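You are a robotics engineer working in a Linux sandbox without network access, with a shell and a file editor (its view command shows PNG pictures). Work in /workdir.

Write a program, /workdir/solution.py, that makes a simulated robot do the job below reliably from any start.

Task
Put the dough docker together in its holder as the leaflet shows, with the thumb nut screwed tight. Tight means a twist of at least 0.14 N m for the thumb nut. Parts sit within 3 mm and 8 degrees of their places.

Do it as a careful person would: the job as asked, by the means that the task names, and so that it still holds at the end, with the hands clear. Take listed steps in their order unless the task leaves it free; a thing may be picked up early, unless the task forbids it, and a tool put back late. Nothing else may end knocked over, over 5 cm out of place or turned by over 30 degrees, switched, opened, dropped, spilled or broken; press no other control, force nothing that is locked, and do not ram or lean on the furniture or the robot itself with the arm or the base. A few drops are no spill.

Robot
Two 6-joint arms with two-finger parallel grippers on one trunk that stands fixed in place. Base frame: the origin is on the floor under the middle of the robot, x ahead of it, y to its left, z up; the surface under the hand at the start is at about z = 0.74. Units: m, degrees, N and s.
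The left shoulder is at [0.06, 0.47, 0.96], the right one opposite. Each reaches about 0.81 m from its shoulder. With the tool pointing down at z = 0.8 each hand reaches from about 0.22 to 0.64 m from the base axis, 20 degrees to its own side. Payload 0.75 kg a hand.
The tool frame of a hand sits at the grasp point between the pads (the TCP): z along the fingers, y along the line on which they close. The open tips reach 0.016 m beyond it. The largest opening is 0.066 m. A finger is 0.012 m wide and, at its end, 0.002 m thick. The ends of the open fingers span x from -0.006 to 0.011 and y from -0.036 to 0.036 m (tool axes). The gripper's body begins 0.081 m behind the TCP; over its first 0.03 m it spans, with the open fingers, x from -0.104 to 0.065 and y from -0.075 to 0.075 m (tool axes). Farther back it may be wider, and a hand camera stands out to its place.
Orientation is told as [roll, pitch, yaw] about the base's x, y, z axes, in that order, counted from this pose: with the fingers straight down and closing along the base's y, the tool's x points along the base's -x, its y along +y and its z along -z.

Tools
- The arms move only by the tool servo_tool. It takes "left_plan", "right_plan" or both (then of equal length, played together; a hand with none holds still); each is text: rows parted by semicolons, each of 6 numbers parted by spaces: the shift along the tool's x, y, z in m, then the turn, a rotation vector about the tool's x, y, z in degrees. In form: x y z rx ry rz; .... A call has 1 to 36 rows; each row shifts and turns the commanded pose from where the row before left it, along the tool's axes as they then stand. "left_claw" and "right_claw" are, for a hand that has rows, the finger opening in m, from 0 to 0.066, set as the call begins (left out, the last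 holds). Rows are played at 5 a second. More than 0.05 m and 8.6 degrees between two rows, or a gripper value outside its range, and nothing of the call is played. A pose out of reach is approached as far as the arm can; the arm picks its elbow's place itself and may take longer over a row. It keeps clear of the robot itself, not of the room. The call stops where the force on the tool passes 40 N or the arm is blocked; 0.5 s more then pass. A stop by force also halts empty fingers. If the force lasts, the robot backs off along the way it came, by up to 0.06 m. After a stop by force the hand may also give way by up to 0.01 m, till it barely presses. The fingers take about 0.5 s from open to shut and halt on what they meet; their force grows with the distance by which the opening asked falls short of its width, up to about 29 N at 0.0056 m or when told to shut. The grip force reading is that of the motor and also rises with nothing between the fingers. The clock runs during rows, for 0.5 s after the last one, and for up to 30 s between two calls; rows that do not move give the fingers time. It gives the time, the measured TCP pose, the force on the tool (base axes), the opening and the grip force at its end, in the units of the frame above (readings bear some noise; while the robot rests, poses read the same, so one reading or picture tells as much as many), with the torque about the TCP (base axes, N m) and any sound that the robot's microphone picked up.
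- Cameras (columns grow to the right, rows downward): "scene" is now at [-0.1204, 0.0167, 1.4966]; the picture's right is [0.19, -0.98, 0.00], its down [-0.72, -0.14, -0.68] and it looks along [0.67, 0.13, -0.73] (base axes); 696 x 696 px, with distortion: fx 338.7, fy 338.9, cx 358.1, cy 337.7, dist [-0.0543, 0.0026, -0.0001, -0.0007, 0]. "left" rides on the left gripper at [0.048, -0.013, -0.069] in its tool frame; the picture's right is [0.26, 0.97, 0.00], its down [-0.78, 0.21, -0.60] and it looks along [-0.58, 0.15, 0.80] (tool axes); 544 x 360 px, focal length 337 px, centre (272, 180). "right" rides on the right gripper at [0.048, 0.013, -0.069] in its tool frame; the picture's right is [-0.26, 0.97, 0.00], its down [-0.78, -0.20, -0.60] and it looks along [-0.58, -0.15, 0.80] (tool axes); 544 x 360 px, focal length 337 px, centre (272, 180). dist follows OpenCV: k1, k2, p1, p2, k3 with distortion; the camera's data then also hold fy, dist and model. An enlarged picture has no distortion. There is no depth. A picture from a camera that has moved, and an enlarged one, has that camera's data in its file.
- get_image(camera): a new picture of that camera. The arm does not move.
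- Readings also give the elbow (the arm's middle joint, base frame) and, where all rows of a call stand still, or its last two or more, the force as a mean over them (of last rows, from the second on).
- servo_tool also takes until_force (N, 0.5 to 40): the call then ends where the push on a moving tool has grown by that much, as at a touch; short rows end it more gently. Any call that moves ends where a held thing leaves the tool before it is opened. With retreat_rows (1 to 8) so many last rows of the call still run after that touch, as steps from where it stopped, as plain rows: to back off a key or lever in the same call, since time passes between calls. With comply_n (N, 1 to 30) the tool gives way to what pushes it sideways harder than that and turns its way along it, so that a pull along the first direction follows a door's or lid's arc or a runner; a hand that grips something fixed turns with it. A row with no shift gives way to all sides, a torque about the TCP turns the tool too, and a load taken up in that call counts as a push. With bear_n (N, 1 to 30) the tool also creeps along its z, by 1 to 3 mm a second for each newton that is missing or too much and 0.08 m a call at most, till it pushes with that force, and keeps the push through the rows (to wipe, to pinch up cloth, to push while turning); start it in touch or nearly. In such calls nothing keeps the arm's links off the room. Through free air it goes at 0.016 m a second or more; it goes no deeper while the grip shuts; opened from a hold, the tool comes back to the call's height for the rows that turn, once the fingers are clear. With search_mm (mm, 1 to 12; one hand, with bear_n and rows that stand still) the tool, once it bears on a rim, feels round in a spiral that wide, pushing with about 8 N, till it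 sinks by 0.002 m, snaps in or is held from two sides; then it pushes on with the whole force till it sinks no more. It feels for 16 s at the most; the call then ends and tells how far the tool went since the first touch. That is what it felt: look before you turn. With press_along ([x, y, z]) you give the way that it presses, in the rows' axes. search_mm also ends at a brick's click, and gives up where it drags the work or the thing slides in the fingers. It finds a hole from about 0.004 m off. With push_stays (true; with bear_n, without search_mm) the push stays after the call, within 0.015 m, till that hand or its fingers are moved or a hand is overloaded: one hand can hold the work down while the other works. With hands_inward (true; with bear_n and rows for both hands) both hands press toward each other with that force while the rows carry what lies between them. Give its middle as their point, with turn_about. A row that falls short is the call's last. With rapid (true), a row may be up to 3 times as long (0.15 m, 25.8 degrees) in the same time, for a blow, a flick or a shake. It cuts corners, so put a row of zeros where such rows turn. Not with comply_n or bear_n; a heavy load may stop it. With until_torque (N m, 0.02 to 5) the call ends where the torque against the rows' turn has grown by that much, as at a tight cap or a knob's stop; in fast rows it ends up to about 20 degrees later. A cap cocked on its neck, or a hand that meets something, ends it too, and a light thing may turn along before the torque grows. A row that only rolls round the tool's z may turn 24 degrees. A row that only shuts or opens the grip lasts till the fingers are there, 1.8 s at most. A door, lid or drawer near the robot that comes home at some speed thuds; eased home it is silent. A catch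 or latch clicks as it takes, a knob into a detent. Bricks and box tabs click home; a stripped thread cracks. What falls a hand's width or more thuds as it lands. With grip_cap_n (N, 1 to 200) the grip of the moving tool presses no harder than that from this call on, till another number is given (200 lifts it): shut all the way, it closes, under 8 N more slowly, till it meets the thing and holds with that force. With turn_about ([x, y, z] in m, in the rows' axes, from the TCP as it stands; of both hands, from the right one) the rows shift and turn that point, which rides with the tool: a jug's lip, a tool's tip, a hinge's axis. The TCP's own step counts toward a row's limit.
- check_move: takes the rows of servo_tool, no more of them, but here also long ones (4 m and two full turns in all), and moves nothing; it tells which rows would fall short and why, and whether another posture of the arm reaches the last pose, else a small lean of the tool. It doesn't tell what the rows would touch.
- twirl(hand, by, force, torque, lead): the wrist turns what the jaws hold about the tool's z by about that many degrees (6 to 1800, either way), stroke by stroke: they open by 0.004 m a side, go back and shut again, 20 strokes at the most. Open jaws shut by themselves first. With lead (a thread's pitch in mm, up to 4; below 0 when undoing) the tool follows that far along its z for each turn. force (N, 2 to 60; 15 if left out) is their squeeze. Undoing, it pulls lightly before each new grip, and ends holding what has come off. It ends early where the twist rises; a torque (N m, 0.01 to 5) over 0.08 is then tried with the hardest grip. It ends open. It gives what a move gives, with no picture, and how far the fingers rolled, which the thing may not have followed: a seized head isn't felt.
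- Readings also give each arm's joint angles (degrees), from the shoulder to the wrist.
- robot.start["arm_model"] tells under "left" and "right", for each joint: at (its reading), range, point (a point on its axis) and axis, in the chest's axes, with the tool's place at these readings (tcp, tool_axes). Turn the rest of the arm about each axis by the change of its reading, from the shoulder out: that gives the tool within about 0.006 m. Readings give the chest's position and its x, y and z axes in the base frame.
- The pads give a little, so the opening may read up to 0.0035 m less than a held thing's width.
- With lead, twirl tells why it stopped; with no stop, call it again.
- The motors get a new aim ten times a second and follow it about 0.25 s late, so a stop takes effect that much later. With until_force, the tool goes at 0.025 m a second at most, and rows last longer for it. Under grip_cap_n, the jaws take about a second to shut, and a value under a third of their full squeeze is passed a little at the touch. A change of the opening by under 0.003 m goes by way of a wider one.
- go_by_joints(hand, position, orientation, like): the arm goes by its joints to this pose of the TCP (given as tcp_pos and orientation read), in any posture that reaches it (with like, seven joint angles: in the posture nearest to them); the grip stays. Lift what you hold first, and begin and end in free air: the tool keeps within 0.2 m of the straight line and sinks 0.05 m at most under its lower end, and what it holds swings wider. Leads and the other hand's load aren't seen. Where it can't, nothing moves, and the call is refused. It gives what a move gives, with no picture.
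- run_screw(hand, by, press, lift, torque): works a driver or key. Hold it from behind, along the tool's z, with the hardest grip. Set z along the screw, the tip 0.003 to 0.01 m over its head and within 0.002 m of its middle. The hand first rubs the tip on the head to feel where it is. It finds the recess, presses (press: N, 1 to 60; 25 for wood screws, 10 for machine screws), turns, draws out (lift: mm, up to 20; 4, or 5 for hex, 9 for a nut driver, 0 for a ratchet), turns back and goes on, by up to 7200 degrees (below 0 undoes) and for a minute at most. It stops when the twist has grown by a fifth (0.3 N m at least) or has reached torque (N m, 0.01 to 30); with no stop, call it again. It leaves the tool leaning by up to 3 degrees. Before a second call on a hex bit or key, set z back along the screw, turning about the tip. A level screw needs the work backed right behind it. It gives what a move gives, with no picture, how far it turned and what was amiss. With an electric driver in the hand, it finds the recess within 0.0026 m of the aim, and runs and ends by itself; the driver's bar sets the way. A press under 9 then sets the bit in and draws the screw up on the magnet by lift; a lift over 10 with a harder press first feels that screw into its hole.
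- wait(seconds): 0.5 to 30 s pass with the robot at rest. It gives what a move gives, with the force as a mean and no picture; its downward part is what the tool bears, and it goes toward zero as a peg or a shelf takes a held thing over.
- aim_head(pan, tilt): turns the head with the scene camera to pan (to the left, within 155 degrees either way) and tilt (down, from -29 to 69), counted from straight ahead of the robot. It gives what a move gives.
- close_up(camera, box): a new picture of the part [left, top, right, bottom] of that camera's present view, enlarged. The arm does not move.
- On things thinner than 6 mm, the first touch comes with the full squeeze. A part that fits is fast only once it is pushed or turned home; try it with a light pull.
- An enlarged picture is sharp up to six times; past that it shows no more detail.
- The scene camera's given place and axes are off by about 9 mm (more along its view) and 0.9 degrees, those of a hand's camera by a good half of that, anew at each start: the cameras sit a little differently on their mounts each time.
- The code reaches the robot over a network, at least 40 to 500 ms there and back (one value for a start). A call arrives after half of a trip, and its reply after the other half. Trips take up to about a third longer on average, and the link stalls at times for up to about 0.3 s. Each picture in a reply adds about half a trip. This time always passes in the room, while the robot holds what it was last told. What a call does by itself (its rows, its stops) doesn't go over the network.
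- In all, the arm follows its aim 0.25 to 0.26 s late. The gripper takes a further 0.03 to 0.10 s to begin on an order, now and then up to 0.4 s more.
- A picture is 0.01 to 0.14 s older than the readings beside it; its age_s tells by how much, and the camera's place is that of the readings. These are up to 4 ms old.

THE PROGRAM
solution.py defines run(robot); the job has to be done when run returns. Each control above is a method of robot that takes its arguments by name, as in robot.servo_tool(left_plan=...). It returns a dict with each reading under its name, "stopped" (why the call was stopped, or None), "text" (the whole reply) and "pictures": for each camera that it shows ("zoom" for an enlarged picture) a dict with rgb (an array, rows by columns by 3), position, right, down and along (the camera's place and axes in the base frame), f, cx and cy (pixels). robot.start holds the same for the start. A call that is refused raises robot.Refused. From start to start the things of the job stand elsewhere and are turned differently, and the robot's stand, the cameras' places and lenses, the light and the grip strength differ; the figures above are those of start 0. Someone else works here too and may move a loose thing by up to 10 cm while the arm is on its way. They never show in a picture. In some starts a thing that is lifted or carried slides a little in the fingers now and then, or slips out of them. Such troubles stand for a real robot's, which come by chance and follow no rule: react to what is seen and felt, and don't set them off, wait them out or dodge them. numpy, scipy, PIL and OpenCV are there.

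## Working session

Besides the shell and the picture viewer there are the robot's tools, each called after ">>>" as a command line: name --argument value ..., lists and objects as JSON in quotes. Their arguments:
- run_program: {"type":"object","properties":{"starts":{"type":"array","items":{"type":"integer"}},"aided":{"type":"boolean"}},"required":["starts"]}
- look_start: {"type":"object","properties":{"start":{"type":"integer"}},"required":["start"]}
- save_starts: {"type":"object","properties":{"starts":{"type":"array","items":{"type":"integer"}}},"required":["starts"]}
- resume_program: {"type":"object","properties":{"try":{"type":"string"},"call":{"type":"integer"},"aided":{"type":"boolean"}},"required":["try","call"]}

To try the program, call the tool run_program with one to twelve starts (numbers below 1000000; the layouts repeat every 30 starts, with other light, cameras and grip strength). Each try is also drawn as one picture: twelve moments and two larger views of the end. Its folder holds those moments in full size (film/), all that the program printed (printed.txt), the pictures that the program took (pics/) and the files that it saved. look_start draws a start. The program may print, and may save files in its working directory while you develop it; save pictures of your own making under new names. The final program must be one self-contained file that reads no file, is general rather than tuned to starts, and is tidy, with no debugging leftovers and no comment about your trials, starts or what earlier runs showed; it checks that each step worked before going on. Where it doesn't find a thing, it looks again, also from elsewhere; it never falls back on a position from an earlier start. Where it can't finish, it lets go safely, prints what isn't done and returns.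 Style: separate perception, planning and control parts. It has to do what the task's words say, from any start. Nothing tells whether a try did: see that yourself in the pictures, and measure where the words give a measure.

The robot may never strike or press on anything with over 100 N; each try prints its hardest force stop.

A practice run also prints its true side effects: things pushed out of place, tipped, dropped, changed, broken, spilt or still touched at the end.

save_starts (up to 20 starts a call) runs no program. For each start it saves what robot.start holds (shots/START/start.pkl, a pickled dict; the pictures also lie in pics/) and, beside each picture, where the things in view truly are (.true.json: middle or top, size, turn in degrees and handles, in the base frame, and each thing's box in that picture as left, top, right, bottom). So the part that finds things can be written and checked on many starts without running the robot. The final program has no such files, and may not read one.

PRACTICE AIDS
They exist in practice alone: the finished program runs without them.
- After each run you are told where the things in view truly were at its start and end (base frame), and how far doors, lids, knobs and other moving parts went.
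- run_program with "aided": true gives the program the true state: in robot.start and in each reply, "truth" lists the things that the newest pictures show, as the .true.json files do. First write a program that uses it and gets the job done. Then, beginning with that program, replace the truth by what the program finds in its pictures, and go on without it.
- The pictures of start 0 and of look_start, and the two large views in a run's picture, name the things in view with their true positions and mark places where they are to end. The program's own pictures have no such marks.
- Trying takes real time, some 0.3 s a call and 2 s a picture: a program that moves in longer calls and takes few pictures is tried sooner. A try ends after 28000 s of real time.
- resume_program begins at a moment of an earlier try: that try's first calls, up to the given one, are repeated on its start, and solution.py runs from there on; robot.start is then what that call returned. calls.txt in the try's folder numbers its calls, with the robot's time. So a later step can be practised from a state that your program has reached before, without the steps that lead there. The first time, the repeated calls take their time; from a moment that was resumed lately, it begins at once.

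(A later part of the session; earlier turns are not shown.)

```bash
cd /workdir && cat dev/src/10_geometry.py dev/src/20_outline.py dev/src/22_shapes.py
```

```text
"""Assemble the dough docker on its upright axle and screw the thumb nut tight."""
import itertools
from dataclasses import dataclass, field
from functools import cached_property

import cv2
import numpy as np
from scipy.ndimage import gaussian_filter1d
from scipy.spatial.transform import Rotation

# ======================================================================================
# Geometry: poses, the arms' kinematics and the shapes of the things (metres, radians)
# ======================================================================================

MM = 0.001
DEG = np.pi / 180
EX, EY, UP = np.eye(3)
TOOL_DOWN = np.diag([-1.0, 1.0, -1.0])
HANDS = ("left", "right")
TABLE_Z = 0.74


def vec(*values):
    return np.array(values, float)


def unit(v):
    return v / (np.linalg.norm(v, axis=-1, keepdims=True) + 1e-12)


def norm(v):
    return float(np.linalg.norm(v))


def turn(rotvec):
    return cv2.Rodrigues(np.asarray(rotvec, float))[0]


def rotvec(matrix):
    return Rotation.from_matrix(matrix).as_rotvec()


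def rot_axis(angle, i, j):
    matrix = np.zeros(np.shape(angle) + (3, 3)) + np.eye(3)
    matrix[..., i, i] = matrix[..., j, j] = np.cos(angle)
    matrix[..., j, i] = np.sin(angle)
    matrix[..., i, j] = -np.sin(angle)
    return matrix


def rot_z(angle):
    return rot_axis(angle, 0, 1)


def rot_y(angle):
    return rot_axis(angle, 2, 0)


def turn_between(a, b):
    """The smallest rotation that takes the unit vector a to b."""
    axis = np.cross(a, b)
    return turn(unit(axis) * np.arctan2(norm(axis), a @ b))


def angle_between(a, b):
    return float(np.arccos(np.clip(unit(a) @ unit(b), -1, 1)))


def wrap(angle, period=2 * np.pi):
    return (angle + period / 2) % period - period / 2


def radial(angles):
    return np.stack([np.cos(angles), np.sin(angles), np.zeros_like(angles)], -1)


@dataclass(frozen=True)
class Pose:
    """A place and axes; kinematics and planning also use arrays of them."""
    p: np.ndarray
    R: np.ndarray = field(default_factory=lambda: np.eye(3))

    def __matmul__(self, other):
        return Pose(self.p + self.R @ other.p, self.R @ other.R)

    def inverse(self):
        return Pose(-self.R.T @ self.p, self.R.T)

    def out(self, points):
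        """Points given in this frame, in the parent frame."""
        return points @ self.R.T + self.p

    def into(self, points):
        """Points given in the parent frame, in this frame."""
        return (points - self.p) @ self.R

    def shifted(self, shift):
        return Pose(self.p + shift, self.R)

    def turned(self, rotation, pivot):
        return Pose(pivot + rotation @ (self.p - pivot), rotation @ self.R)

    def toward(self, other, share):
        return Pose(self.p + share * (other.p - self.p), self.R @ turn(share * rotvec(self.R.T @ other.R)))

    @property
    def axis(self):
        return self.R[..., 2]

    @property
    def yaw(self):
        return float(np.arctan2(self.R[1, 0], self.R[0, 0]))


class Kinematics:
    """Waist, shoulder, elbow and a three-joint wrist; all angles are zero with the arm straight up."""

    def __init__(self, model, chest):
        points = np.array(model["point"]) + chest
        self.shoulder = points[1]
        self.upper = norm(points[3] - points[1])
        self.fore = norm(points[5] - points[3])
        self.hand = norm(model["tcp"] + chest - points[5])

    def links(self, q):
        """The elbow, the wrist and the tool's pose."""
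        plane = rot_z(q[..., 0])
        elbow = self.shoulder + self.upper * (plane @ rot_y(q[..., 1]))[..., 2]
        fore = plane @ rot_y(q[..., 1] + q[..., 2])
        wrist = elbow + self.fore * fore[..., 2]
        tool = fore @ rot_z(q[..., 3]) @ rot_y(q[..., 4]) @ rot_z(q[..., 5])
        return elbow, wrist, Pose(wrist + self.hand * tool[..., 2], tool)

    def forward(self, q):
        return self.links(q)[2]

    def inverse(self, pose):
        """Joint angles for a tool pose; the elbow comes out straight where it is out of reach."""
        w = pose.p - self.hand * pose.axis - self.shoulder
        cosine = ((w * w).sum(-1) - self.upper ** 2 - self.fore ** 2) / (2 * self.upper * self.fore)
        elbow = np.arccos(np.clip(cosine, -1, 1))
        waist = np.arctan2(w[..., 1], w[..., 0])
        shoulder = np.arctan2(np.hypot(w[..., 0], w[..., 1]), w[..., 2]) - np.arctan2(
            self.fore * np.sin(elbow), self.upper + self.fore * np.cos(elbow))
        m = (rot_z(waist) @ rot_y(shoulder + elbow)).swapaxes(-1, -2) @ pose.R
        return np.stack([waist, shoulder, elbow, np.arctan2(m[..., 1, 2], m[..., 0, 2]),
                         np.arccos(np.clip(m[..., 2, 2], -1, 1)), np.arctan2(m[..., 2, 1], -m[..., 2, 0])], -1)


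@dataclass(frozen=True)
class Solid:
    """A box, or a cylinder about its z, given by half its sizes."""
    pose: Pose
    half: np.ndarray
    round: bool = False

    @staticmethod
    def box(frame, low, high):
        return Solid(frame @ Pose((vec(*low) + high) / 2 * MM), (vec(*high) - low) / 2 * MM)

    @staticmethod
    def post(foot, radius, height):
        return Solid(Pose(foot + height / 2 * UP), vec(radius, radius, height / 2), True)

    def distance(self, points):
        gap = np.abs(self.pose.into(points))
        if self.round:
            gap[..., 0] = gap[..., 1] = np.hypot(gap[..., 0], gap[..., 1])
        gap = (gap - self.half)[..., 1 if self.round else 0:]
        return np.sqrt((np.maximum(gap, 0) ** 2).sum(-1)) + np.minimum(gap.max(-1), 0)

    def corners(self):
        plan = radial(np.arange(12) * 30 * DEG) if self.round else vec((1, 1, 0), (1, -1, 0), (-1, 1, 0), (-1, -1, 0))
        return self.pose.out(np.vstack([plan + UP, plan - UP]) * self.half)

    @cached_property
    def bounds(self):
        return self.corners().min(0).astype(np.float32), self.corners().max(0).astype(np.float32)


@dataclass(frozen=True)
class Kind:
    """A kind of loose part. Its frame lies in its middle, with z along the bore."""
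    name: str
    radius: float
    height: float
    channel: str
    period: float = 0.0


BUSH = Kind("end bush", 14 * MM, 11 * MM, "red")
SPACER = Kind("wheel spacer", 10.5 * MM, 10 * MM, "blue")
WHEEL = Kind("pin wheel", 28 * MM, 12 * MM, "grey", 30 * DEG)
NUT = Kind("thumb nut", 15 * MM, 20 * MM, "grey", 45 * DEG)
KINDS = (BUSH, SPACER, WHEEL, NUT)
LEAFLET_ORDER = (BUSH, WHEEL) + (SPACER, WHEEL) * 5 + (BUSH,)

BORE_RADIUS = 4.5 * MM
HUB_RADIUS = 17 * MM
AXLE_RADIUS = 4 * MM
AXLE_TOP = 193 * MM
COLLAR_TOP = 39 * MM
FINGER_END = vec(1.85, 0, 16) * MM
FULL_OPENING = 66 * MM
AXLE_FACE_RADIUS = 2.9 * MM
AXLE_CONE = 2 * MM
NUT_FLUTE = 1.6 * MM
NUT_GRIP_HEIGHT = 20 * MM
CHAMFER = 1 * MM


def stack_height(count):
    """How far above the table the stack ends with so many parts on it."""
    return COLLAR_TOP + sum(kind.height for kind in LEAFLET_ORDER[:count])


def holder_solids(holder, count):
    """The holder with the frame in it and so many parts on the axle. Its x points along the handle."""
    solids = [Solid.box(holder, (-35, -35, 0), (194, 35, 8)), Solid.box(holder, (-15, -20, 0), (66, 20, 26)),
              Solid.box(holder, (155, -22, 0), (175, 22, 114)), Solid.box(holder, (48, -4, 0), (56, 4, 112)),
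              Solid.box(holder, (48, -4, 104), (86, 4, 112)), Solid.post(holder.p, 8 * MM, COLLAR_TOP),
              Solid(holder @ Pose(vec(142, 0, 108) * MM, rot_y(90 * DEG)), vec(13, 13, 58) * MM, True),
              Solid.post(holder.p, AXLE_RADIUS, AXLE_TOP)]
    if count:
        radius = max(kind.radius for kind in LEAFLET_ORDER[:count])
        solids.append(Solid.post(holder.p + COLLAR_TOP * UP, radius, stack_height(count) - COLLAR_TOP))
    return solids


def leaflet_solid(foot):
    """The leaflet leans back from its foot, whose x points away from the robot."""
    return Solid.box(foot @ Pose(np.zeros(3), rot_y(25 * DEG)), (0, -220, 0), (150, 220, 305))


DECK = Solid.box(Pose(np.zeros(3)), (-400, -800, 0), (190, 800, 840))


# ======================================================================================
# Perception: pictures, and fitting the outlines of known shapes to their edges
# ======================================================================================

class View:
    """A picture with its camera; the camera's frame has x to the right, y down and z along the view."""

    CHANNELS = {"grey": lambda r, g, b: (r + g + b) / 3,
                "shade": lambda r, g, b: 80 * np.log(np.maximum(np.maximum(r, g), b) + 25),
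                "red": lambda r, g, b: r - (g + b) / 2,
                "blue": lambda r, g, b: b - r}

    def __init__(self, picture, pose):
        self.rgb = np.asarray(picture["rgb"])
        self.pose = pose
        self.f = picture["f"]
        self.centre = vec(picture["cx"], picture["cy"])
        self.size = vec(self.rgb.shape[1], self.rgb.shape[0])
        self.distortion = picture["dist"][:2] if "dist" in picture else (0.0, 0.0)
        self._channels = {}

    @staticmethod
    def given_pose(picture):
        axes = np.array([picture["right"], picture["down"], picture["along"]]).T
        return Pose(np.array(picture["position"], float), Rotation.from_matrix(axes).as_matrix())

    def project(self, points):
        local = self.pose.into(points)
        xy = local[..., :2] / np.maximum(local[..., 2:], 1e-4)
        r2 = np.minimum((xy ** 2).sum(-1, keepdims=True), 4.0)
        return self.centre + self.f * xy * (1 + self.distortion[0] * r2 + self.distortion[1] * r2 ** 2)

    def ray(self, pixel):
        xy = (np.asarray(pixel) - self.centre) / self.f
        return unit(self.pose.R @ vec(xy[0], xy[1], 1))

    def scale(self, point):
        """Pixels to a metre at that point."""
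        return self.f / max(self.pose.into(point)[2], 1e-3)

    def shows(self, pixels, border=3.0):
        return ((pixels > border) & (pixels < self.size - border)).all(-1)

    def channel(self, name):
        if name not in self._channels:
            r, g, b = self.rgb.astype(np.float32).transpose(2, 0, 1)
            self._channels[name] = self.CHANNELS[name](r, g, b)
        return self._channels[name]


def sample(image, pixels):
    """The image's values at pixel places given as an array of rows by columns by two."""
    place = (pixels - 0.5).astype(np.float32)
    return cv2.remap(image, place[..., 0], place[..., 1], cv2.INTER_LINEAR, borderMode=cv2.BORDER_REPLICATE)


@dataclass
class Outline:
    """Points on the edges of a shape. A sign of 1 means that the picture's value falls outward, 0 either way."""
    points: np.ndarray
    tangents: np.ndarray
    outward: np.ndarray
    signs: np.ndarray
    groups: np.ndarray

    @staticmethod
    def of(points, tangents, outward, sign, group):
        n = len(points)
        return Outline(points, np.broadcast_to(tangents, (n, 3)), np.broadcast_to(outward, (n, 3)),
                       np.full(n, sign), np.full(n, group, object))

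    @staticmethod
    def joined(outlines):
        return Outline(*[np.concatenate(x) for x in zip(*[vars(o).values() for o in outlines])])

    def where(self, keep):
        return Outline(*[x[keep] for x in vars(self).values()])

    def seen(self, view, pose):
        """The points' pixels and the outward normals there."""
        pixels = view.project(pose.out(self.points))
        along = unit(view.project(pose.out(self.points + 1e-4 * self.tangents)) - pixels)
        out = view.project(pose.out(self.points + 1e-4 * self.outward)) - pixels
        normals = np.stack([-along[:, 1], along[:, 0]], 1)
        return pixels, normals * np.where((normals * out).sum(1) < 0, -1, 1)[:, None]


def circle(radius, z, count, sign, group):
    out = radial(np.arange(count) * 2 * np.pi / count)
    return Outline.of(radius * out + z * UP, np.cross(UP, out), out, sign, group)


def line(a, b, outward, count, sign, group):
    return Outline.of(np.linspace(a, b, count), unit(b - a), outward, sign, group)


def rod_sides(a, b, radius_a, radius_b, eye, count, sign, group):
    """The two flanks of a round rod from a to b, as seen from the eye."""
    axis = unit(b - a)
    off = eye - a - axis * ((eye - a) @ axis)
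    if norm(off) < 1.2 * max(radius_a, radius_b):
        return line(a, b, EX, 0, sign, group)
    lean = (radius_a + radius_b) / 2 / norm(off)
    outs = [unit(off) * lean + side * np.cross(axis, unit(off)) * np.sqrt(1 - lean ** 2) for side in (1, -1)]
    return Outline.joined([line(a + radius_a * o, b + radius_b * o, o, count, sign, group) for o in outs])


def facing(outline, eye, least=0.0, most=1.0):
    """Those points of a circle whose outward direction faces the eye by a cosine in that range."""
    toward = unit((eye - outline.points) * vec(1, 1, 0))
    cosine = (toward * outline.outward).sum(1)
    return outline.where((cosine >= least) & (cosine <= most))


def find_edges(image, pixels, normals, signs, reach, blur):
    """For each point, the way along its normal to the best edge within reach, and that edge's contrast."""
    steps = np.arange(-np.ceil(reach + 3 * blur), np.ceil(reach + 3 * blur) + 0.1, 0.5)
    across = np.stack([normals[:, 1], -normals[:, 0]], 1)
    places = pixels[:, None] + steps[None, :, None] * normals[:, None]
    profile = np.mean([sample(image, places + k * blur * across[:, None]) for k in (-1.5, -0.5, 0.5, 1.5)], 0)
    slope = -gaussian_filter1d(profile, 2 * blur, axis=1, order=1, mode="nearest") * 5 * blur
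    slope = np.where(signs[:, None] == 0, np.abs(slope), slope * signs[:, None])
    peaks = (slope >= np.roll(slope, 1, 1)) & (slope > np.roll(slope, -1, 1)) & (np.abs(steps) <= reach)
    merit = peaks * np.sqrt(np.maximum(slope, 0)) * np.exp(-0.7 * (steps / reach) ** 2)
    best = np.clip(merit.argmax(1), 1, len(steps) - 2)
    rows = np.arange(len(best))
    before, at, after = slope[rows, best - 1], slope[rows, best], slope[rows, best + 1]
    fine = np.clip(0.5 * (before - after) / np.minimum(before - 2 * at + after, -1e-6), -1, 1)
    return steps[best] + 0.5 * fine, np.where(merit[rows, best] > 0, at, 0.0)


@dataclass
class Fit:
    """A fitted pose, the share of the outline that lies on edges, and the same by group."""
    pose: Pose
    support: float
    groups: dict
    covariance: np.ndarray = None


FAINT_EDGE = 4.0


def visible_outline(view, shape, pose, hidden):
    outline = shape(pose.into(view.pose.p))
    pixels, normals = outline.seen(view, pose)
    keep = view.shows(pixels)
    if hidden is not None:
        keep &= ~hidden(view, pixels)
    return outline.where(keep), pixels[keep], normals[keep]


def fit_outline(views, shape, channel, pose, spread, reaches, prior=None, pivot=None, hidden=None, tolerance=0.3 * MM):
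    """Move a shape from `pose` till its outline lies on the edges of all views.

    shape(eye) gives the outline as seen from a point in its own frame. spread holds how far the shift and
    the turn (about `pivot`) may plausibly be from `prior`; reaches are the search distances, pass by pass.
    """
    prior = prior or pose
    pivot = prior.p if pivot is None else pivot
    stiffness = np.diag(1 / np.asarray(spread, float) ** 2)
    fit = Fit(pose, 0.0, {})
    for reach in reaches:
        centre = pose.out(prior.into(pivot))
        rows, gaps, contrast, groups, slack = [], [], [], [], []
        for view in views:
            outline, pixels, normals = visible_outline(view, shape, pose, hidden)
            if len(pixels) < 6:
                continue
            points = pose.out(outline.points)
            scale = view.scale(points.mean(0))
            blur = np.clip(0.13 * MM * scale, 0.8, 2.0)
            offsets, strength = find_edges(view.channel(channel), pixels, normals, outline.signs,
                                           max(reach * scale, 1.5), blur)
            drift = np.stack([((view.project(points + 1e-5 * e) - pixels) * normals).sum(1) for e in np.eye(3)], 1)
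            drift /= 1e-5 * scale
            rows.append(np.hstack([drift, np.cross(points - centre, drift)]))
            gaps.append(offsets / scale)
            contrast.append(strength)
            groups.append(outline.groups)
            slack.append(np.full(len(pixels), max(tolerance, 0.8 / scale)))
        if not rows:
            return fit
        rows, gaps, contrast, groups, slack = map(np.concatenate, (rows, gaps, contrast, groups, slack))
        trust = contrast ** 2 / (contrast ** 2 + (2 * FAINT_EDGE) ** 2)
        state = np.r_[centre - pivot, rotvec(pose.R @ prior.R.T)]
        step = np.zeros(6)
        for width in (reach, reach / 2, reach / 3, reach / 4):
            weight = trust / (1 + ((gaps - rows @ step) / np.maximum(width, slack / 2)) ** 2) ** 2 / slack ** 2
            information = rows.T @ (weight[:, None] * rows) + stiffness
            step = np.linalg.solve(information, rows.T @ (weight * gaps) - stiffness @ state)
        pose = pose.turned(turn(step[3:]), centre).shifted(step[:3])
        on_edge = (np.abs(gaps - rows @ step) < slack) & (contrast > FAINT_EDGE)
        fit = Fit(pose, float(on_edge.mean()), {g: float(on_edge[groups == g].mean()) for g in set(groups)},
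                  np.linalg.inv(information))
    return fit


def slide_outline(view, shape, channel, poses, radius, grain, hidden=None, faint=6.0):
    """Slide each posed outline over the picture, within `radius`; give (score, pose) of its best place."""
    scale = view.scale(poses[0].p)
    pitch = max(grain * scale, 1.0)
    smooth = cv2.GaussianBlur(view.channel(channel), (0, 0), max(pitch, 0.8))
    slope = np.stack([cv2.Sobel(smooth, cv2.CV_32F, *d, scale=-max(pitch, 0.8) * 2.5 / 8) for d in ((1, 0), (0, 1))], -1)
    slope /= np.sqrt((slope ** 2).sum(-1, keepdims=True) + faint ** 2)
    slope[:2] = slope[-2:] = slope[:, :2] = slope[:, -2:] = 0
    steps = np.arange(-np.ceil(radius * scale / pitch), np.ceil(radius * scale / pitch) + 1) * pitch
    shifts = np.stack(np.meshgrid(steps, steps), -1).reshape(-1, 2)
    shifts = shifts[np.hypot(*shifts.T) <= radius * scale + pitch]
    found = []
    for pose in poses:
        outline, pixels, normals = visible_outline(view, shape, pose, hidden)
        if len(pixels) < 6:
            continue
        scores = []
        for block in np.array_split(shifts, 1 + len(shifts) // 4000):
            g = sample(slope, pixels[None] + block[:, None])
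            across = g[..., 0] * normals[:, 0] + g[..., 1] * normals[:, 1]
            along = g[..., 0] * normals[:, 1] - g[..., 1] * normals[:, 0]
            agree = np.where(outline.signs == 0, across ** 2 - along ** 2,
                             np.maximum(across * outline.signs, -0.3) * np.abs(across) - 0.3 * along ** 2)
            scores.append(agree.mean(1))
        scores = np.concatenate(scores)
        middle = pose.out(outline.points).mean(0)
        shift = view.pose.R[:, :2] @ shifts[scores.argmax()] / view.scale(middle)
        found.append((float(scores.max()), pose.shifted(shift)))
    return sorted(found, key=lambda item: -item[0])


# ---- The outlines of the things ------------------------------------------------------

def finger_corners(opening, side):
    """Corners of one finger: the two at its end on the pad, the one at its back, and the same 50 mm up."""
    y = opening / 2 / MM
    corners = vec((6.75, y, 16), (-3.06, y, 16), (6.75, y + 2, 16),
                  (24.4, y + 4.8, -34), (-20.7, y + 4.8, -34), (17.0, y + 23.2, -34))
    return corners * vec(1, side, 1) * MM


def fingers_shape(opening):
    def shape(eye):
        edges = []
        for side in (1, -1):
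            front, rear, back, _, rear_up, back_up = finger_corners(opening, side)
            edges += [line(front + 0.1 * (rear - front), front + 0.9 * (rear - front), UP - side * EY, 12, -1, side),
                      line(rear + 0.04 * (rear_up - rear), rear + 0.6 * (rear_up - rear), -side * EY, 14, -1, side),
                      line(back + 0.04 * (back_up - back), back + 0.5 * (back_up - back), EX + UP, 14, -1, side)]
        return Outline.joined(edges)
    return shape


def bore_outline(top, eye):
    """The bore's upper edge, and its lower one as far as that shows through."""
    upper = circle(BORE_RADIUS, top - CHAMFER, 32, 0, "bore")
    lower = circle(BORE_RADIUS, CHAMFER - top, 32, 0, "exit")
    at_upper = lower.points + (eye - lower.points) * (2 * (top - CHAMFER) / (eye[2] + top - CHAMFER))
    edges = [lower.where(np.hypot(at_upper[:, 0], at_upper[:, 1]) < BORE_RADIUS - 0.5 * MM)]
    if eye[2] - top > 1.1 * np.hypot(eye[0], eye[1]):
        return Outline.joined(edges + [upper])
    return Outline.joined(edges + [facing(upper, eye, -1, 0), facing(circle(BORE_RADIUS + CHAMFER, top, 32, 0, "bore"), eye, 0.5)])


def ring_shape(kind):
    def shape(eye):
        r, top = kind.radius, kind.height / 2
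        oblique = np.hypot(eye[0], eye[1]) > 2.0 * r
        edges = [circle(r - 0.1 * MM, top - 0.3 * MM, 64, 1, "rim"), bore_outline(top, eye)]
        if oblique:
            edges.append(facing(circle(r, -top + 0.4 * MM, 48, 1, "foot"), eye, 0.2))
        return Outline.joined(edges)
    return shape


def wheel_shape(eye):
    top = WHEEL.height / 2
    edges = [circle(HUB_RADIUS - 0.2 * MM, top, 72, 1, "rim"), bore_outline(top, eye)]
    for out in radial(np.arange(12) * WHEEL.period):
        pin = Outline.joined([rod_sides(19 * MM * out, 26.5 * MM * out, 2.6 * MM, 1.7 * MM, eye, 4, 0, "pins")])
        at_top = pin.points + (eye - pin.points) * ((top - pin.points[:, 2:]) / (eye[2] - pin.points[:, 2:]))
        edges.append(pin.where(np.hypot(at_top[:, 0], at_top[:, 1]) > HUB_RADIUS + 0.5 * MM))
    return Outline.joined(edges)


def nut_shape(eye):
    """The silhouette of the lobed knob: its top's far half and its foot's near half."""
    angles = np.arange(96) * 2 * np.pi / 96
    out = radial(angles)
    points = (NUT.radius - NUT_FLUTE * (1 - np.cos(8 * angles)) / 2)[:, None] * out
    tangents = unit(np.roll(points, -1, 0) - np.roll(points, 1, 0))
    toward = (unit((eye - points) * vec(1, 1, 0)) * out).sum(1)
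    top = Outline.of(points + NUT.height / 2 * UP, tangents, out, -1, "rim")
    foot = Outline.of(points + (NUT.height / 2 - NUT_GRIP_HEIGHT) * UP, tangents, out, -1, "foot")
    return Outline.joined([top.where(toward < -0.15), foot.where(toward > 0.3)])


def axle_shape(bare):
    """The axle's tip, with so much of its length bare; the origin lies in the tip's face."""
    def shape(eye):
        shoulder = -AXLE_CONE * UP
        edges = [circle(AXLE_FACE_RADIUS, 0.0, 32, 0, "face"),
                 facing(circle(AXLE_RADIUS, -AXLE_CONE, 32, 0, "cone"), eye, 0.0)]
        if (eye[2] > np.hypot(eye[0], eye[1]) * AXLE_CONE / (AXLE_RADIUS - AXLE_FACE_RADIUS)):
            edges[1] = circle(AXLE_RADIUS, -AXLE_CONE, 32, 0, "cone")
        edges.append(rod_sides(shoulder - MM * UP, -min(bare, 0.04) * UP, AXLE_RADIUS, AXLE_RADIUS, eye, 14, 0, "flanks"))
        return Outline.joined(edges)
    return shape


def box_edges(low, high, eye, spacing, group):
    """The far top edges and the near bottom edges of a dark box."""
    edges = []
    for axis, side in itertools.product((0, 1), (-1, 1)):
        outward = side * np.eye(3)[axis]
        a, b = low.copy(), high.copy()
        a[axis] = b[axis] = high[axis] if side > 0 else low[axis]
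        a[2] = b[2] = low[2] if (eye - a) @ outward > 0 else high[2]
        edges.append(line(a + 0.08 * (b - a), b - 0.08 * (b - a), outward, int(norm(b - a) / spacing) + 2, -1, group))
    return Outline.joined(edges)


def holder_shape(eye):
    """The holder's plate with its screws, and the frame's handle; the origin is on the table under the axle."""
    edges = [box_edges(vec(-35, -35, 0.5) * MM, vec(194, 35, 8) * MM, eye, 5 * MM, "plate"),
             rod_sides(vec(95, 0, 108) * MM, vec(190, 0, 108) * MM, 13 * MM, 13 * MM, eye, 16, -1, "handle")]
    for u, v in itertools.product((-26.5, 185.5), (-27, 27)):
        screw = circle(3.3 * MM, 8.5 * MM, 12, 1, "screws")
        screw.points = screw.points + vec(u, v, 0) * MM
        edges.append(screw)
    return Outline.joined(edges)


def part_shape(kind):
    return wheel_shape if kind is WHEEL else nut_shape if kind is NUT else ring_shape(kind)
```

```bash
cd /workdir && cat dev/src/24_cameras.py dev/src/40_planning.py
```

```text
# ---- The cameras ---------------------------------------------------------------------

def zoom_box(view, pixel, half):
    """A box of the picture's shape that holds `half` pixels to each side of the pixel, as far as it can."""
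    size = view.size * np.clip(2 * half / view.size[1], 1 / 6, 1)
    corner = np.clip(pixel - size / 2, 0, view.size - size)
    return [int(round(x)) for x in (*corner, *(corner + size))]


class HandCamera:
    """Places in its views are as the arm's readings have them, so they are exact relative to the fingers."""

    def __init__(self, link, arm):
        self.link, self.arm = link, arm
        self.lens = link.start["pictures"][arm.hand]
        self.given_mount = self.mount = arm.pose.inverse() @ View.given_pose(self.lens)

    def _view(self, picture):
        view = View(picture, View.given_pose(picture) @ self.given_mount.inverse() @ self.mount)
        view.tool, view.opening = view.pose @ self.mount.inverse(), self.arm.opening
        return view

    def outlook(self, tool):
        """The camera's geometry with the tool at that pose."""
        return View(self.lens, tool @ self.mount)

    def whole(self):
        return self._view(self.link.order("get_image", camera=self.arm.hand)["pictures"][self.arm.hand])

    def close(self, point, radius):
        outlook = self.outlook(self.arm.pose)
        box = zoom_box(outlook, outlook.project(point), radius * outlook.scale(point))
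        return self._view(self.link.order("close_up", camera=self.arm.hand, box=box)["pictures"]["zoom"])

    def calibrate(self):
        """Find where the camera sits on the hand from the outline of the open fingers."""
        view = self.whole()
        view.pose = self.given_mount
        shape = fingers_shape(view.opening)
        guesses = [Pose(depth * view.pose.axis) for depth in np.arange(-12, 13, 3) * MM]
        _, guess = slide_outline(view, shape, "shade", guesses, 14 * MM, 0.4 * MM)[0]
        fit = fit_outline([view], shape, "shade", guess, [6 * MM] * 3 + [0.006] * 3, vec(3, 2, 1, 0.7, 0.7) * MM,
                          prior=Pose(np.zeros(3)), pivot=view.pose.p, tolerance=0.15 * MM)
        self.mount = fit.pose.inverse() @ self.given_mount
        return fit.support > 0.75


def behind_fingers(view, pixels):
    """Which pixels of a hand camera's view the fingers cover."""
    covered = np.zeros(len(pixels), bool)
    for side in (1, -1):
        corners = view.project(view.tool.out(finger_corners(view.opening, side)))
        covered |= inside_hull(corners, pixels, 0.4 * MM * view.scale(view.tool.p))
    return covered


def inside_hull(corners, pixels, margin=0.0):
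    hull = cv2.convexHull(corners.astype(np.float32), clockwise=False)[:, 0]
    along = unit(np.roll(hull, -1, 0) - hull)
    off = pixels[:, None] - hull
    return (along[:, 0] * off[..., 1] - along[:, 1] * off[..., 0] > -margin).all(1)


# ======================================================================================
# Planning: clearance, grasps and paths
# ======================================================================================

def hand_spheres(opening):
    """Spheres that cover the hand, in the tool's frame: rows of x, y, z and radius. The fingers come first."""
    spheres = []
    for side, depth in itertools.product((1, -1), (1.3, 5, 10, 16, 24, 33, 44, 56, 69, 82)):
        radius = (2 + 0.33 * min(depth, 60)) / 2
        rear, front = max(-3.1 - 0.353 * depth, -25), min(6.8 + 0.353 * depth, 33)
        for x in np.linspace(rear + 0.7 * radius, front - 0.7 * radius, 4):
            spheres.append((x, side * (opening / 2 / MM + 0.095 * depth + radius), 16 - depth, radius))
    spheres += [(x, y, z, 6) for x in (-25, 1, 27) for y in np.linspace(-70, 70, 12) for z in (-80, -99)]
    spheres += [(56, -11, -84, 17), (56, 11, -84, 17), (40, 0, -108, 22), (-50, 0, -112, 25), (-90, 0, -120, 37),
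                (0, 0, -125, 45), (0, 0, -165, 42), (0, 0, -200, 45)]
    return np.array(spheres) * MM


FINGER_SPHERES = 80


def load_spheres(kind, held):
    rim = radial(np.arange(12) * 30 * DEG) * (kind.radius - kind.height / 2)
    return np.c_[held.out(rim), np.full(12, kind.height / 2)]


def tool_axes(heading, tilt):
    """The fingers close level; a positive tilt leans the hand so that its camera comes over what it holds."""
    return rot_z(heading) @ rot_y(tilt) @ TOOL_DOWN


def grasp_pose(kind, middle, axes):
    """The tool's pose that puts the pads on an upright part with the fingertips just above its foot."""
    cosine = -axes[..., 2, 2]
    tips = (3.5 if kind is NUT else 1.7) * MM + 5 * MM * np.sqrt(np.maximum(1 - cosine ** 2, 0))
    touch = np.maximum(kind.height / 2, tips + MM)
    on_pad = FINGER_END - ((touch - tips) / cosine)[..., None] * UP
    return Pose(middle + (touch - kind.height / 2)[..., None] * UP - (axes @ on_pad[..., None])[..., 0], axes)


def grasp_opening(kind):
    return min(2 * kind.radius + 13 * MM, FULL_OPENING)


@dataclass
class Grasp:
    """How to take a part: the hand comes from `back` beyond a point just above it."""
    hand: str
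    heading: float
    tilt: float
    back: np.ndarray
    cost: float


class Planner:
    """Plans for one arm among the solids that it is given."""

    LOW = vec(-110, -60, 22, -150, 17, -166) * DEG
    HIGH = vec(110, 79, 158, 150, 121, 166) * DEG
    HEADINGS = np.arange(72) * 5 * DEG
    TILTS = np.arange(-45, 41, 5) * DEG
    THREADING_TILTS = (0 * DEG, 36 * DEG)

    def __init__(self, hand, kinematics):
        self.hand, self.kinematics = hand, kinematics
        foot = kinematics.shoulder * vec(1, 1, 0)
        self.body = [DECK, Solid.post(foot, 0.112, 0.92), Solid.post(foot, 0.075, 1.03)]
        self.random = np.random.default_rng(0)

    def strain(self, q):
        """How awkward a posture is: infinite beyond the limits, high near a stretched elbow or a straight wrist."""
        allowed = ((q > self.LOW) & (q < self.HIGH)).all(-1)
        room = np.minimum(q - self.LOW, self.HIGH - q) / (vec(10, 6, 25, 40, 20, 15) * DEG)
        return np.where(allowed, (np.maximum(1 - room, 0) ** 2).sum(-1) * 2, np.inf)

    def clearance(self, q, spheres, solids, tips_down=False):
        """The least room around the hand and forearm, less what the hand's true place may be off."""
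        elbow, wrist, tool = self.kinematics.links(q)
        forearm = wrist[:, None] + vec(0.2, 0.4, 0.6, 0.8)[:, None] * (elbow - wrist)[:, None]
        points = np.concatenate([spheres[:, :3] @ tool.R.swapaxes(1, 2) + tool.p[:, None], forearm], 1)
        doubt = MM + 0.06 * np.minimum(np.linalg.norm(spheres[:, :3] - FINGER_END, axis=1), 0.13)
        radii = np.r_[spheres[:, 3] + doubt, [0.05] * 4]
        room = (points[..., 2] - TABLE_Z - radii)[:, FINGER_SPHERES if tips_down else 0:].min(1)
        flat = points.reshape(-1, 3)
        columns = np.ascontiguousarray(flat.T, np.float32)
        reach = np.tile(radii + AMPLE_ROOM, len(q)).astype(np.float32)
        room = np.minimum(room, AMPLE_ROOM)
        for solid in solids + self.body:
            low, high = solid.bounds
            near = np.flatnonzero((columns[2] - reach < high[2]) & (columns[0] - reach < high[0]) & (columns[0] + reach > low[0]))
            near = near[(columns[1, near] - reach[near] < high[1]) & (columns[1, near] + reach[near] > low[1])]
            np.minimum.at(room, near // len(radii), solid.distance(flat[near]) - radii[near % len(radii)])
        return room

    def pose_costs(self, poses, spheres, solids, tips_down=False, live=None):
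        """The cost of each of an array of tool poses; infinite where the arm can't take it."""
        q = self.kinematics.inverse(poses)
        cost = self.strain(q)
        if live is not None:
            cost[~live] = np.inf
        valid = np.isfinite(cost)
        if valid.any():
            room = self.clearance(q[valid], spheres, solids, tips_down)
            cost[valid] += np.where(room > 0, 5 * np.exp(-np.abs(room) / (4 * MM)), np.inf)
        return cost

    def grasps(self, kind, part, solids, tilts):
        """The best way to take the part at each tilt."""
        headings = part.yaw + np.arange(0, 360 * DEG - 1e-6, kind.period) + 90 * DEG if kind.period else self.HEADINGS
        heading, tilt = [x.ravel() for x in np.meshgrid(headings, tilts)]
        at = grasp_pose(kind, part.p, tool_axes(heading, tilt))
        near = at.shifted(near_rise(kind) * UP)
        spheres = hand_spheres(grasp_opening(kind))
        sight = np.c_[np.linspace(vec(45, 0, -65), vec(12, 0, -8), 6), np.full(6, 2)] * MM
        cost = self.pose_costs(at, np.vstack([spheres, sight]), solids, True)
        cost = np.maximum(cost, self.pose_costs(near, spheres, solids, True, np.isfinite(cost)))
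        backs = HOVER * np.stack([unit(UP - k * at.axis + lean * radial(heading)) for k, lean in
                                  ((0, 0), (1, 0), (9, 0), (1, 1.5), (1, -1.5))])
        extras = np.array([np.maximum(*[self.pose_costs(near.shifted(share * back), spheres, solids, live=np.isfinite(cost))
                                        for share in (0.5, 1)]) + 0.1 * k for k, back in enumerate(backs)])
        cost = cost + extras.min(0) / 2
        best = [min(np.flatnonzero(tilt == t), key=cost.__getitem__) for t in tilts]
        return [Grasp(self.hand, heading[i], tilt[i], backs[extras[:, i].argmin(), i], cost[i])
                for i in best if np.isfinite(cost[i])]

    def threading(self, kind, tilt, holder, headings, drop):
        """The heading and cost of the best way to put a part over the axle and guide it down."""
        at = grasp_pose(kind, holder.p + (AXLE_TOP + kind.height / 2) * UP, tool_axes(headings, np.full(len(headings), tilt)))
        beside = beside_axle(kind, headings)
        strains = [self.strain(self.kinematics.inverse(at.shifted(shift))) for shift in (beside, 0.03 * UP, 0, -drop * UP)]
        cost = np.mean(strains, 0) + 0.2 * np.abs(self.kinematics.inverse(at)[:, 3])
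        return headings[cost.argmin()], cost.min()

    def is_free(self, a, b, spheres, solids, room):
        count = int(np.abs((b - a) * vec(0.7, 0.7, 0.5, 0.25, 0.25, 0.13)).sum() / 0.012) + 2
        return self.clearance(np.linspace(a, b, count), spheres, solids).min() > room

    def route(self, start, goal, spheres, solids):
        """Joint waypoints of a clear way from start to goal, or None."""
        ends = self.clearance(np.array([start, goal]), spheres, solids)
        rooms = np.minimum(ends - 1.5 * MM, TRAVEL_ROOM)
        if self.is_free(start, goal, spheres, solids, TRAVEL_ROOM):
            return [start, goal]
        exits = [self.way_out(q, spheres, solids, room) for q, room in zip((start, goal), rooms)]
        if None in exits:
            return None
        middle = self.connect(exits[0][-1], exits[1][-1], spheres, solids)
        return middle and exits[0][:-1] + middle + exits[1][-2::-1]

    def way_out(self, q, spheres, solids, room):
        """Waypoints from a narrow place to one with room to travel, climbing the clearance."""
        way = [q]
        for _ in range(14):
            here = self.clearance(way[-1][None], spheres, solids)[0]
            if here > TRAVEL_ROOM + 4 * MM:
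                return way
            steps = way[-1] + self.random.normal(size=(60, 6)) * vec(1, 1, 1.5, 3, 3, 4) * DEG
            steps = steps[((steps > np.minimum(self.LOW, q)) & (steps < np.maximum(self.HIGH, q))).all(1)]
            for i in np.argsort(-self.clearance(steps, spheres, solids))[:5]:
                if self.is_free(way[-1], steps[i], spheres, solids, room):
                    way.append(steps[i])
                    break
        return None

    def connect(self, a, b, spheres, solids):
        """The shortest of some clear ways between two roomy postures, by way of raised ones."""
        def length(way):
            return np.abs(np.diff(way, axis=0) / JOINT_SPEEDS).max(1).sum()

        def raised(q, spread):
            step = self.random.normal(size=6) * vec(8, 8, 10, 10, 10, 15) * spread * DEG
            return np.clip(q + step - vec(0, 1, 0.4, 0, -0.6, 0) * self.random.uniform(3, 30) * DEG, self.LOW, self.HIGH)

        for spread in (0.3, 1, 2):
            ways = [[a, b]] + [[a, raised(a + self.random.uniform() * (b - a), spread), b] for _ in range(25)]
            ways += [[a, raised(a, spread), raised(b, spread), b] for _ in range(40)]
            for way in sorted(ways, key=length):
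                if all(self.is_free(p, q, spheres, solids, TRAVEL_ROOM) for p, q in zip(way, way[1:])):
                    return way
        return None


HOVER = 40 * MM
TRAVEL_ROOM = 18 * MM
AMPLE_ROOM = 26 * MM
JOINT_SPEEDS = vec(22, 22, 28, 40, 40, 40) * DEG


def near_rise(kind):
    """How far above the grasp the fingertips clear the part's top."""
    return kind.height + 4 * MM


def beside_axle(kind, heading):
    """The shift from the axle's tip at which the hand's camera sees the tip past the part that it holds."""
    return 0.025 * UP + (kind.radius + 12 * MM) * radial(np.asarray(heading))
```

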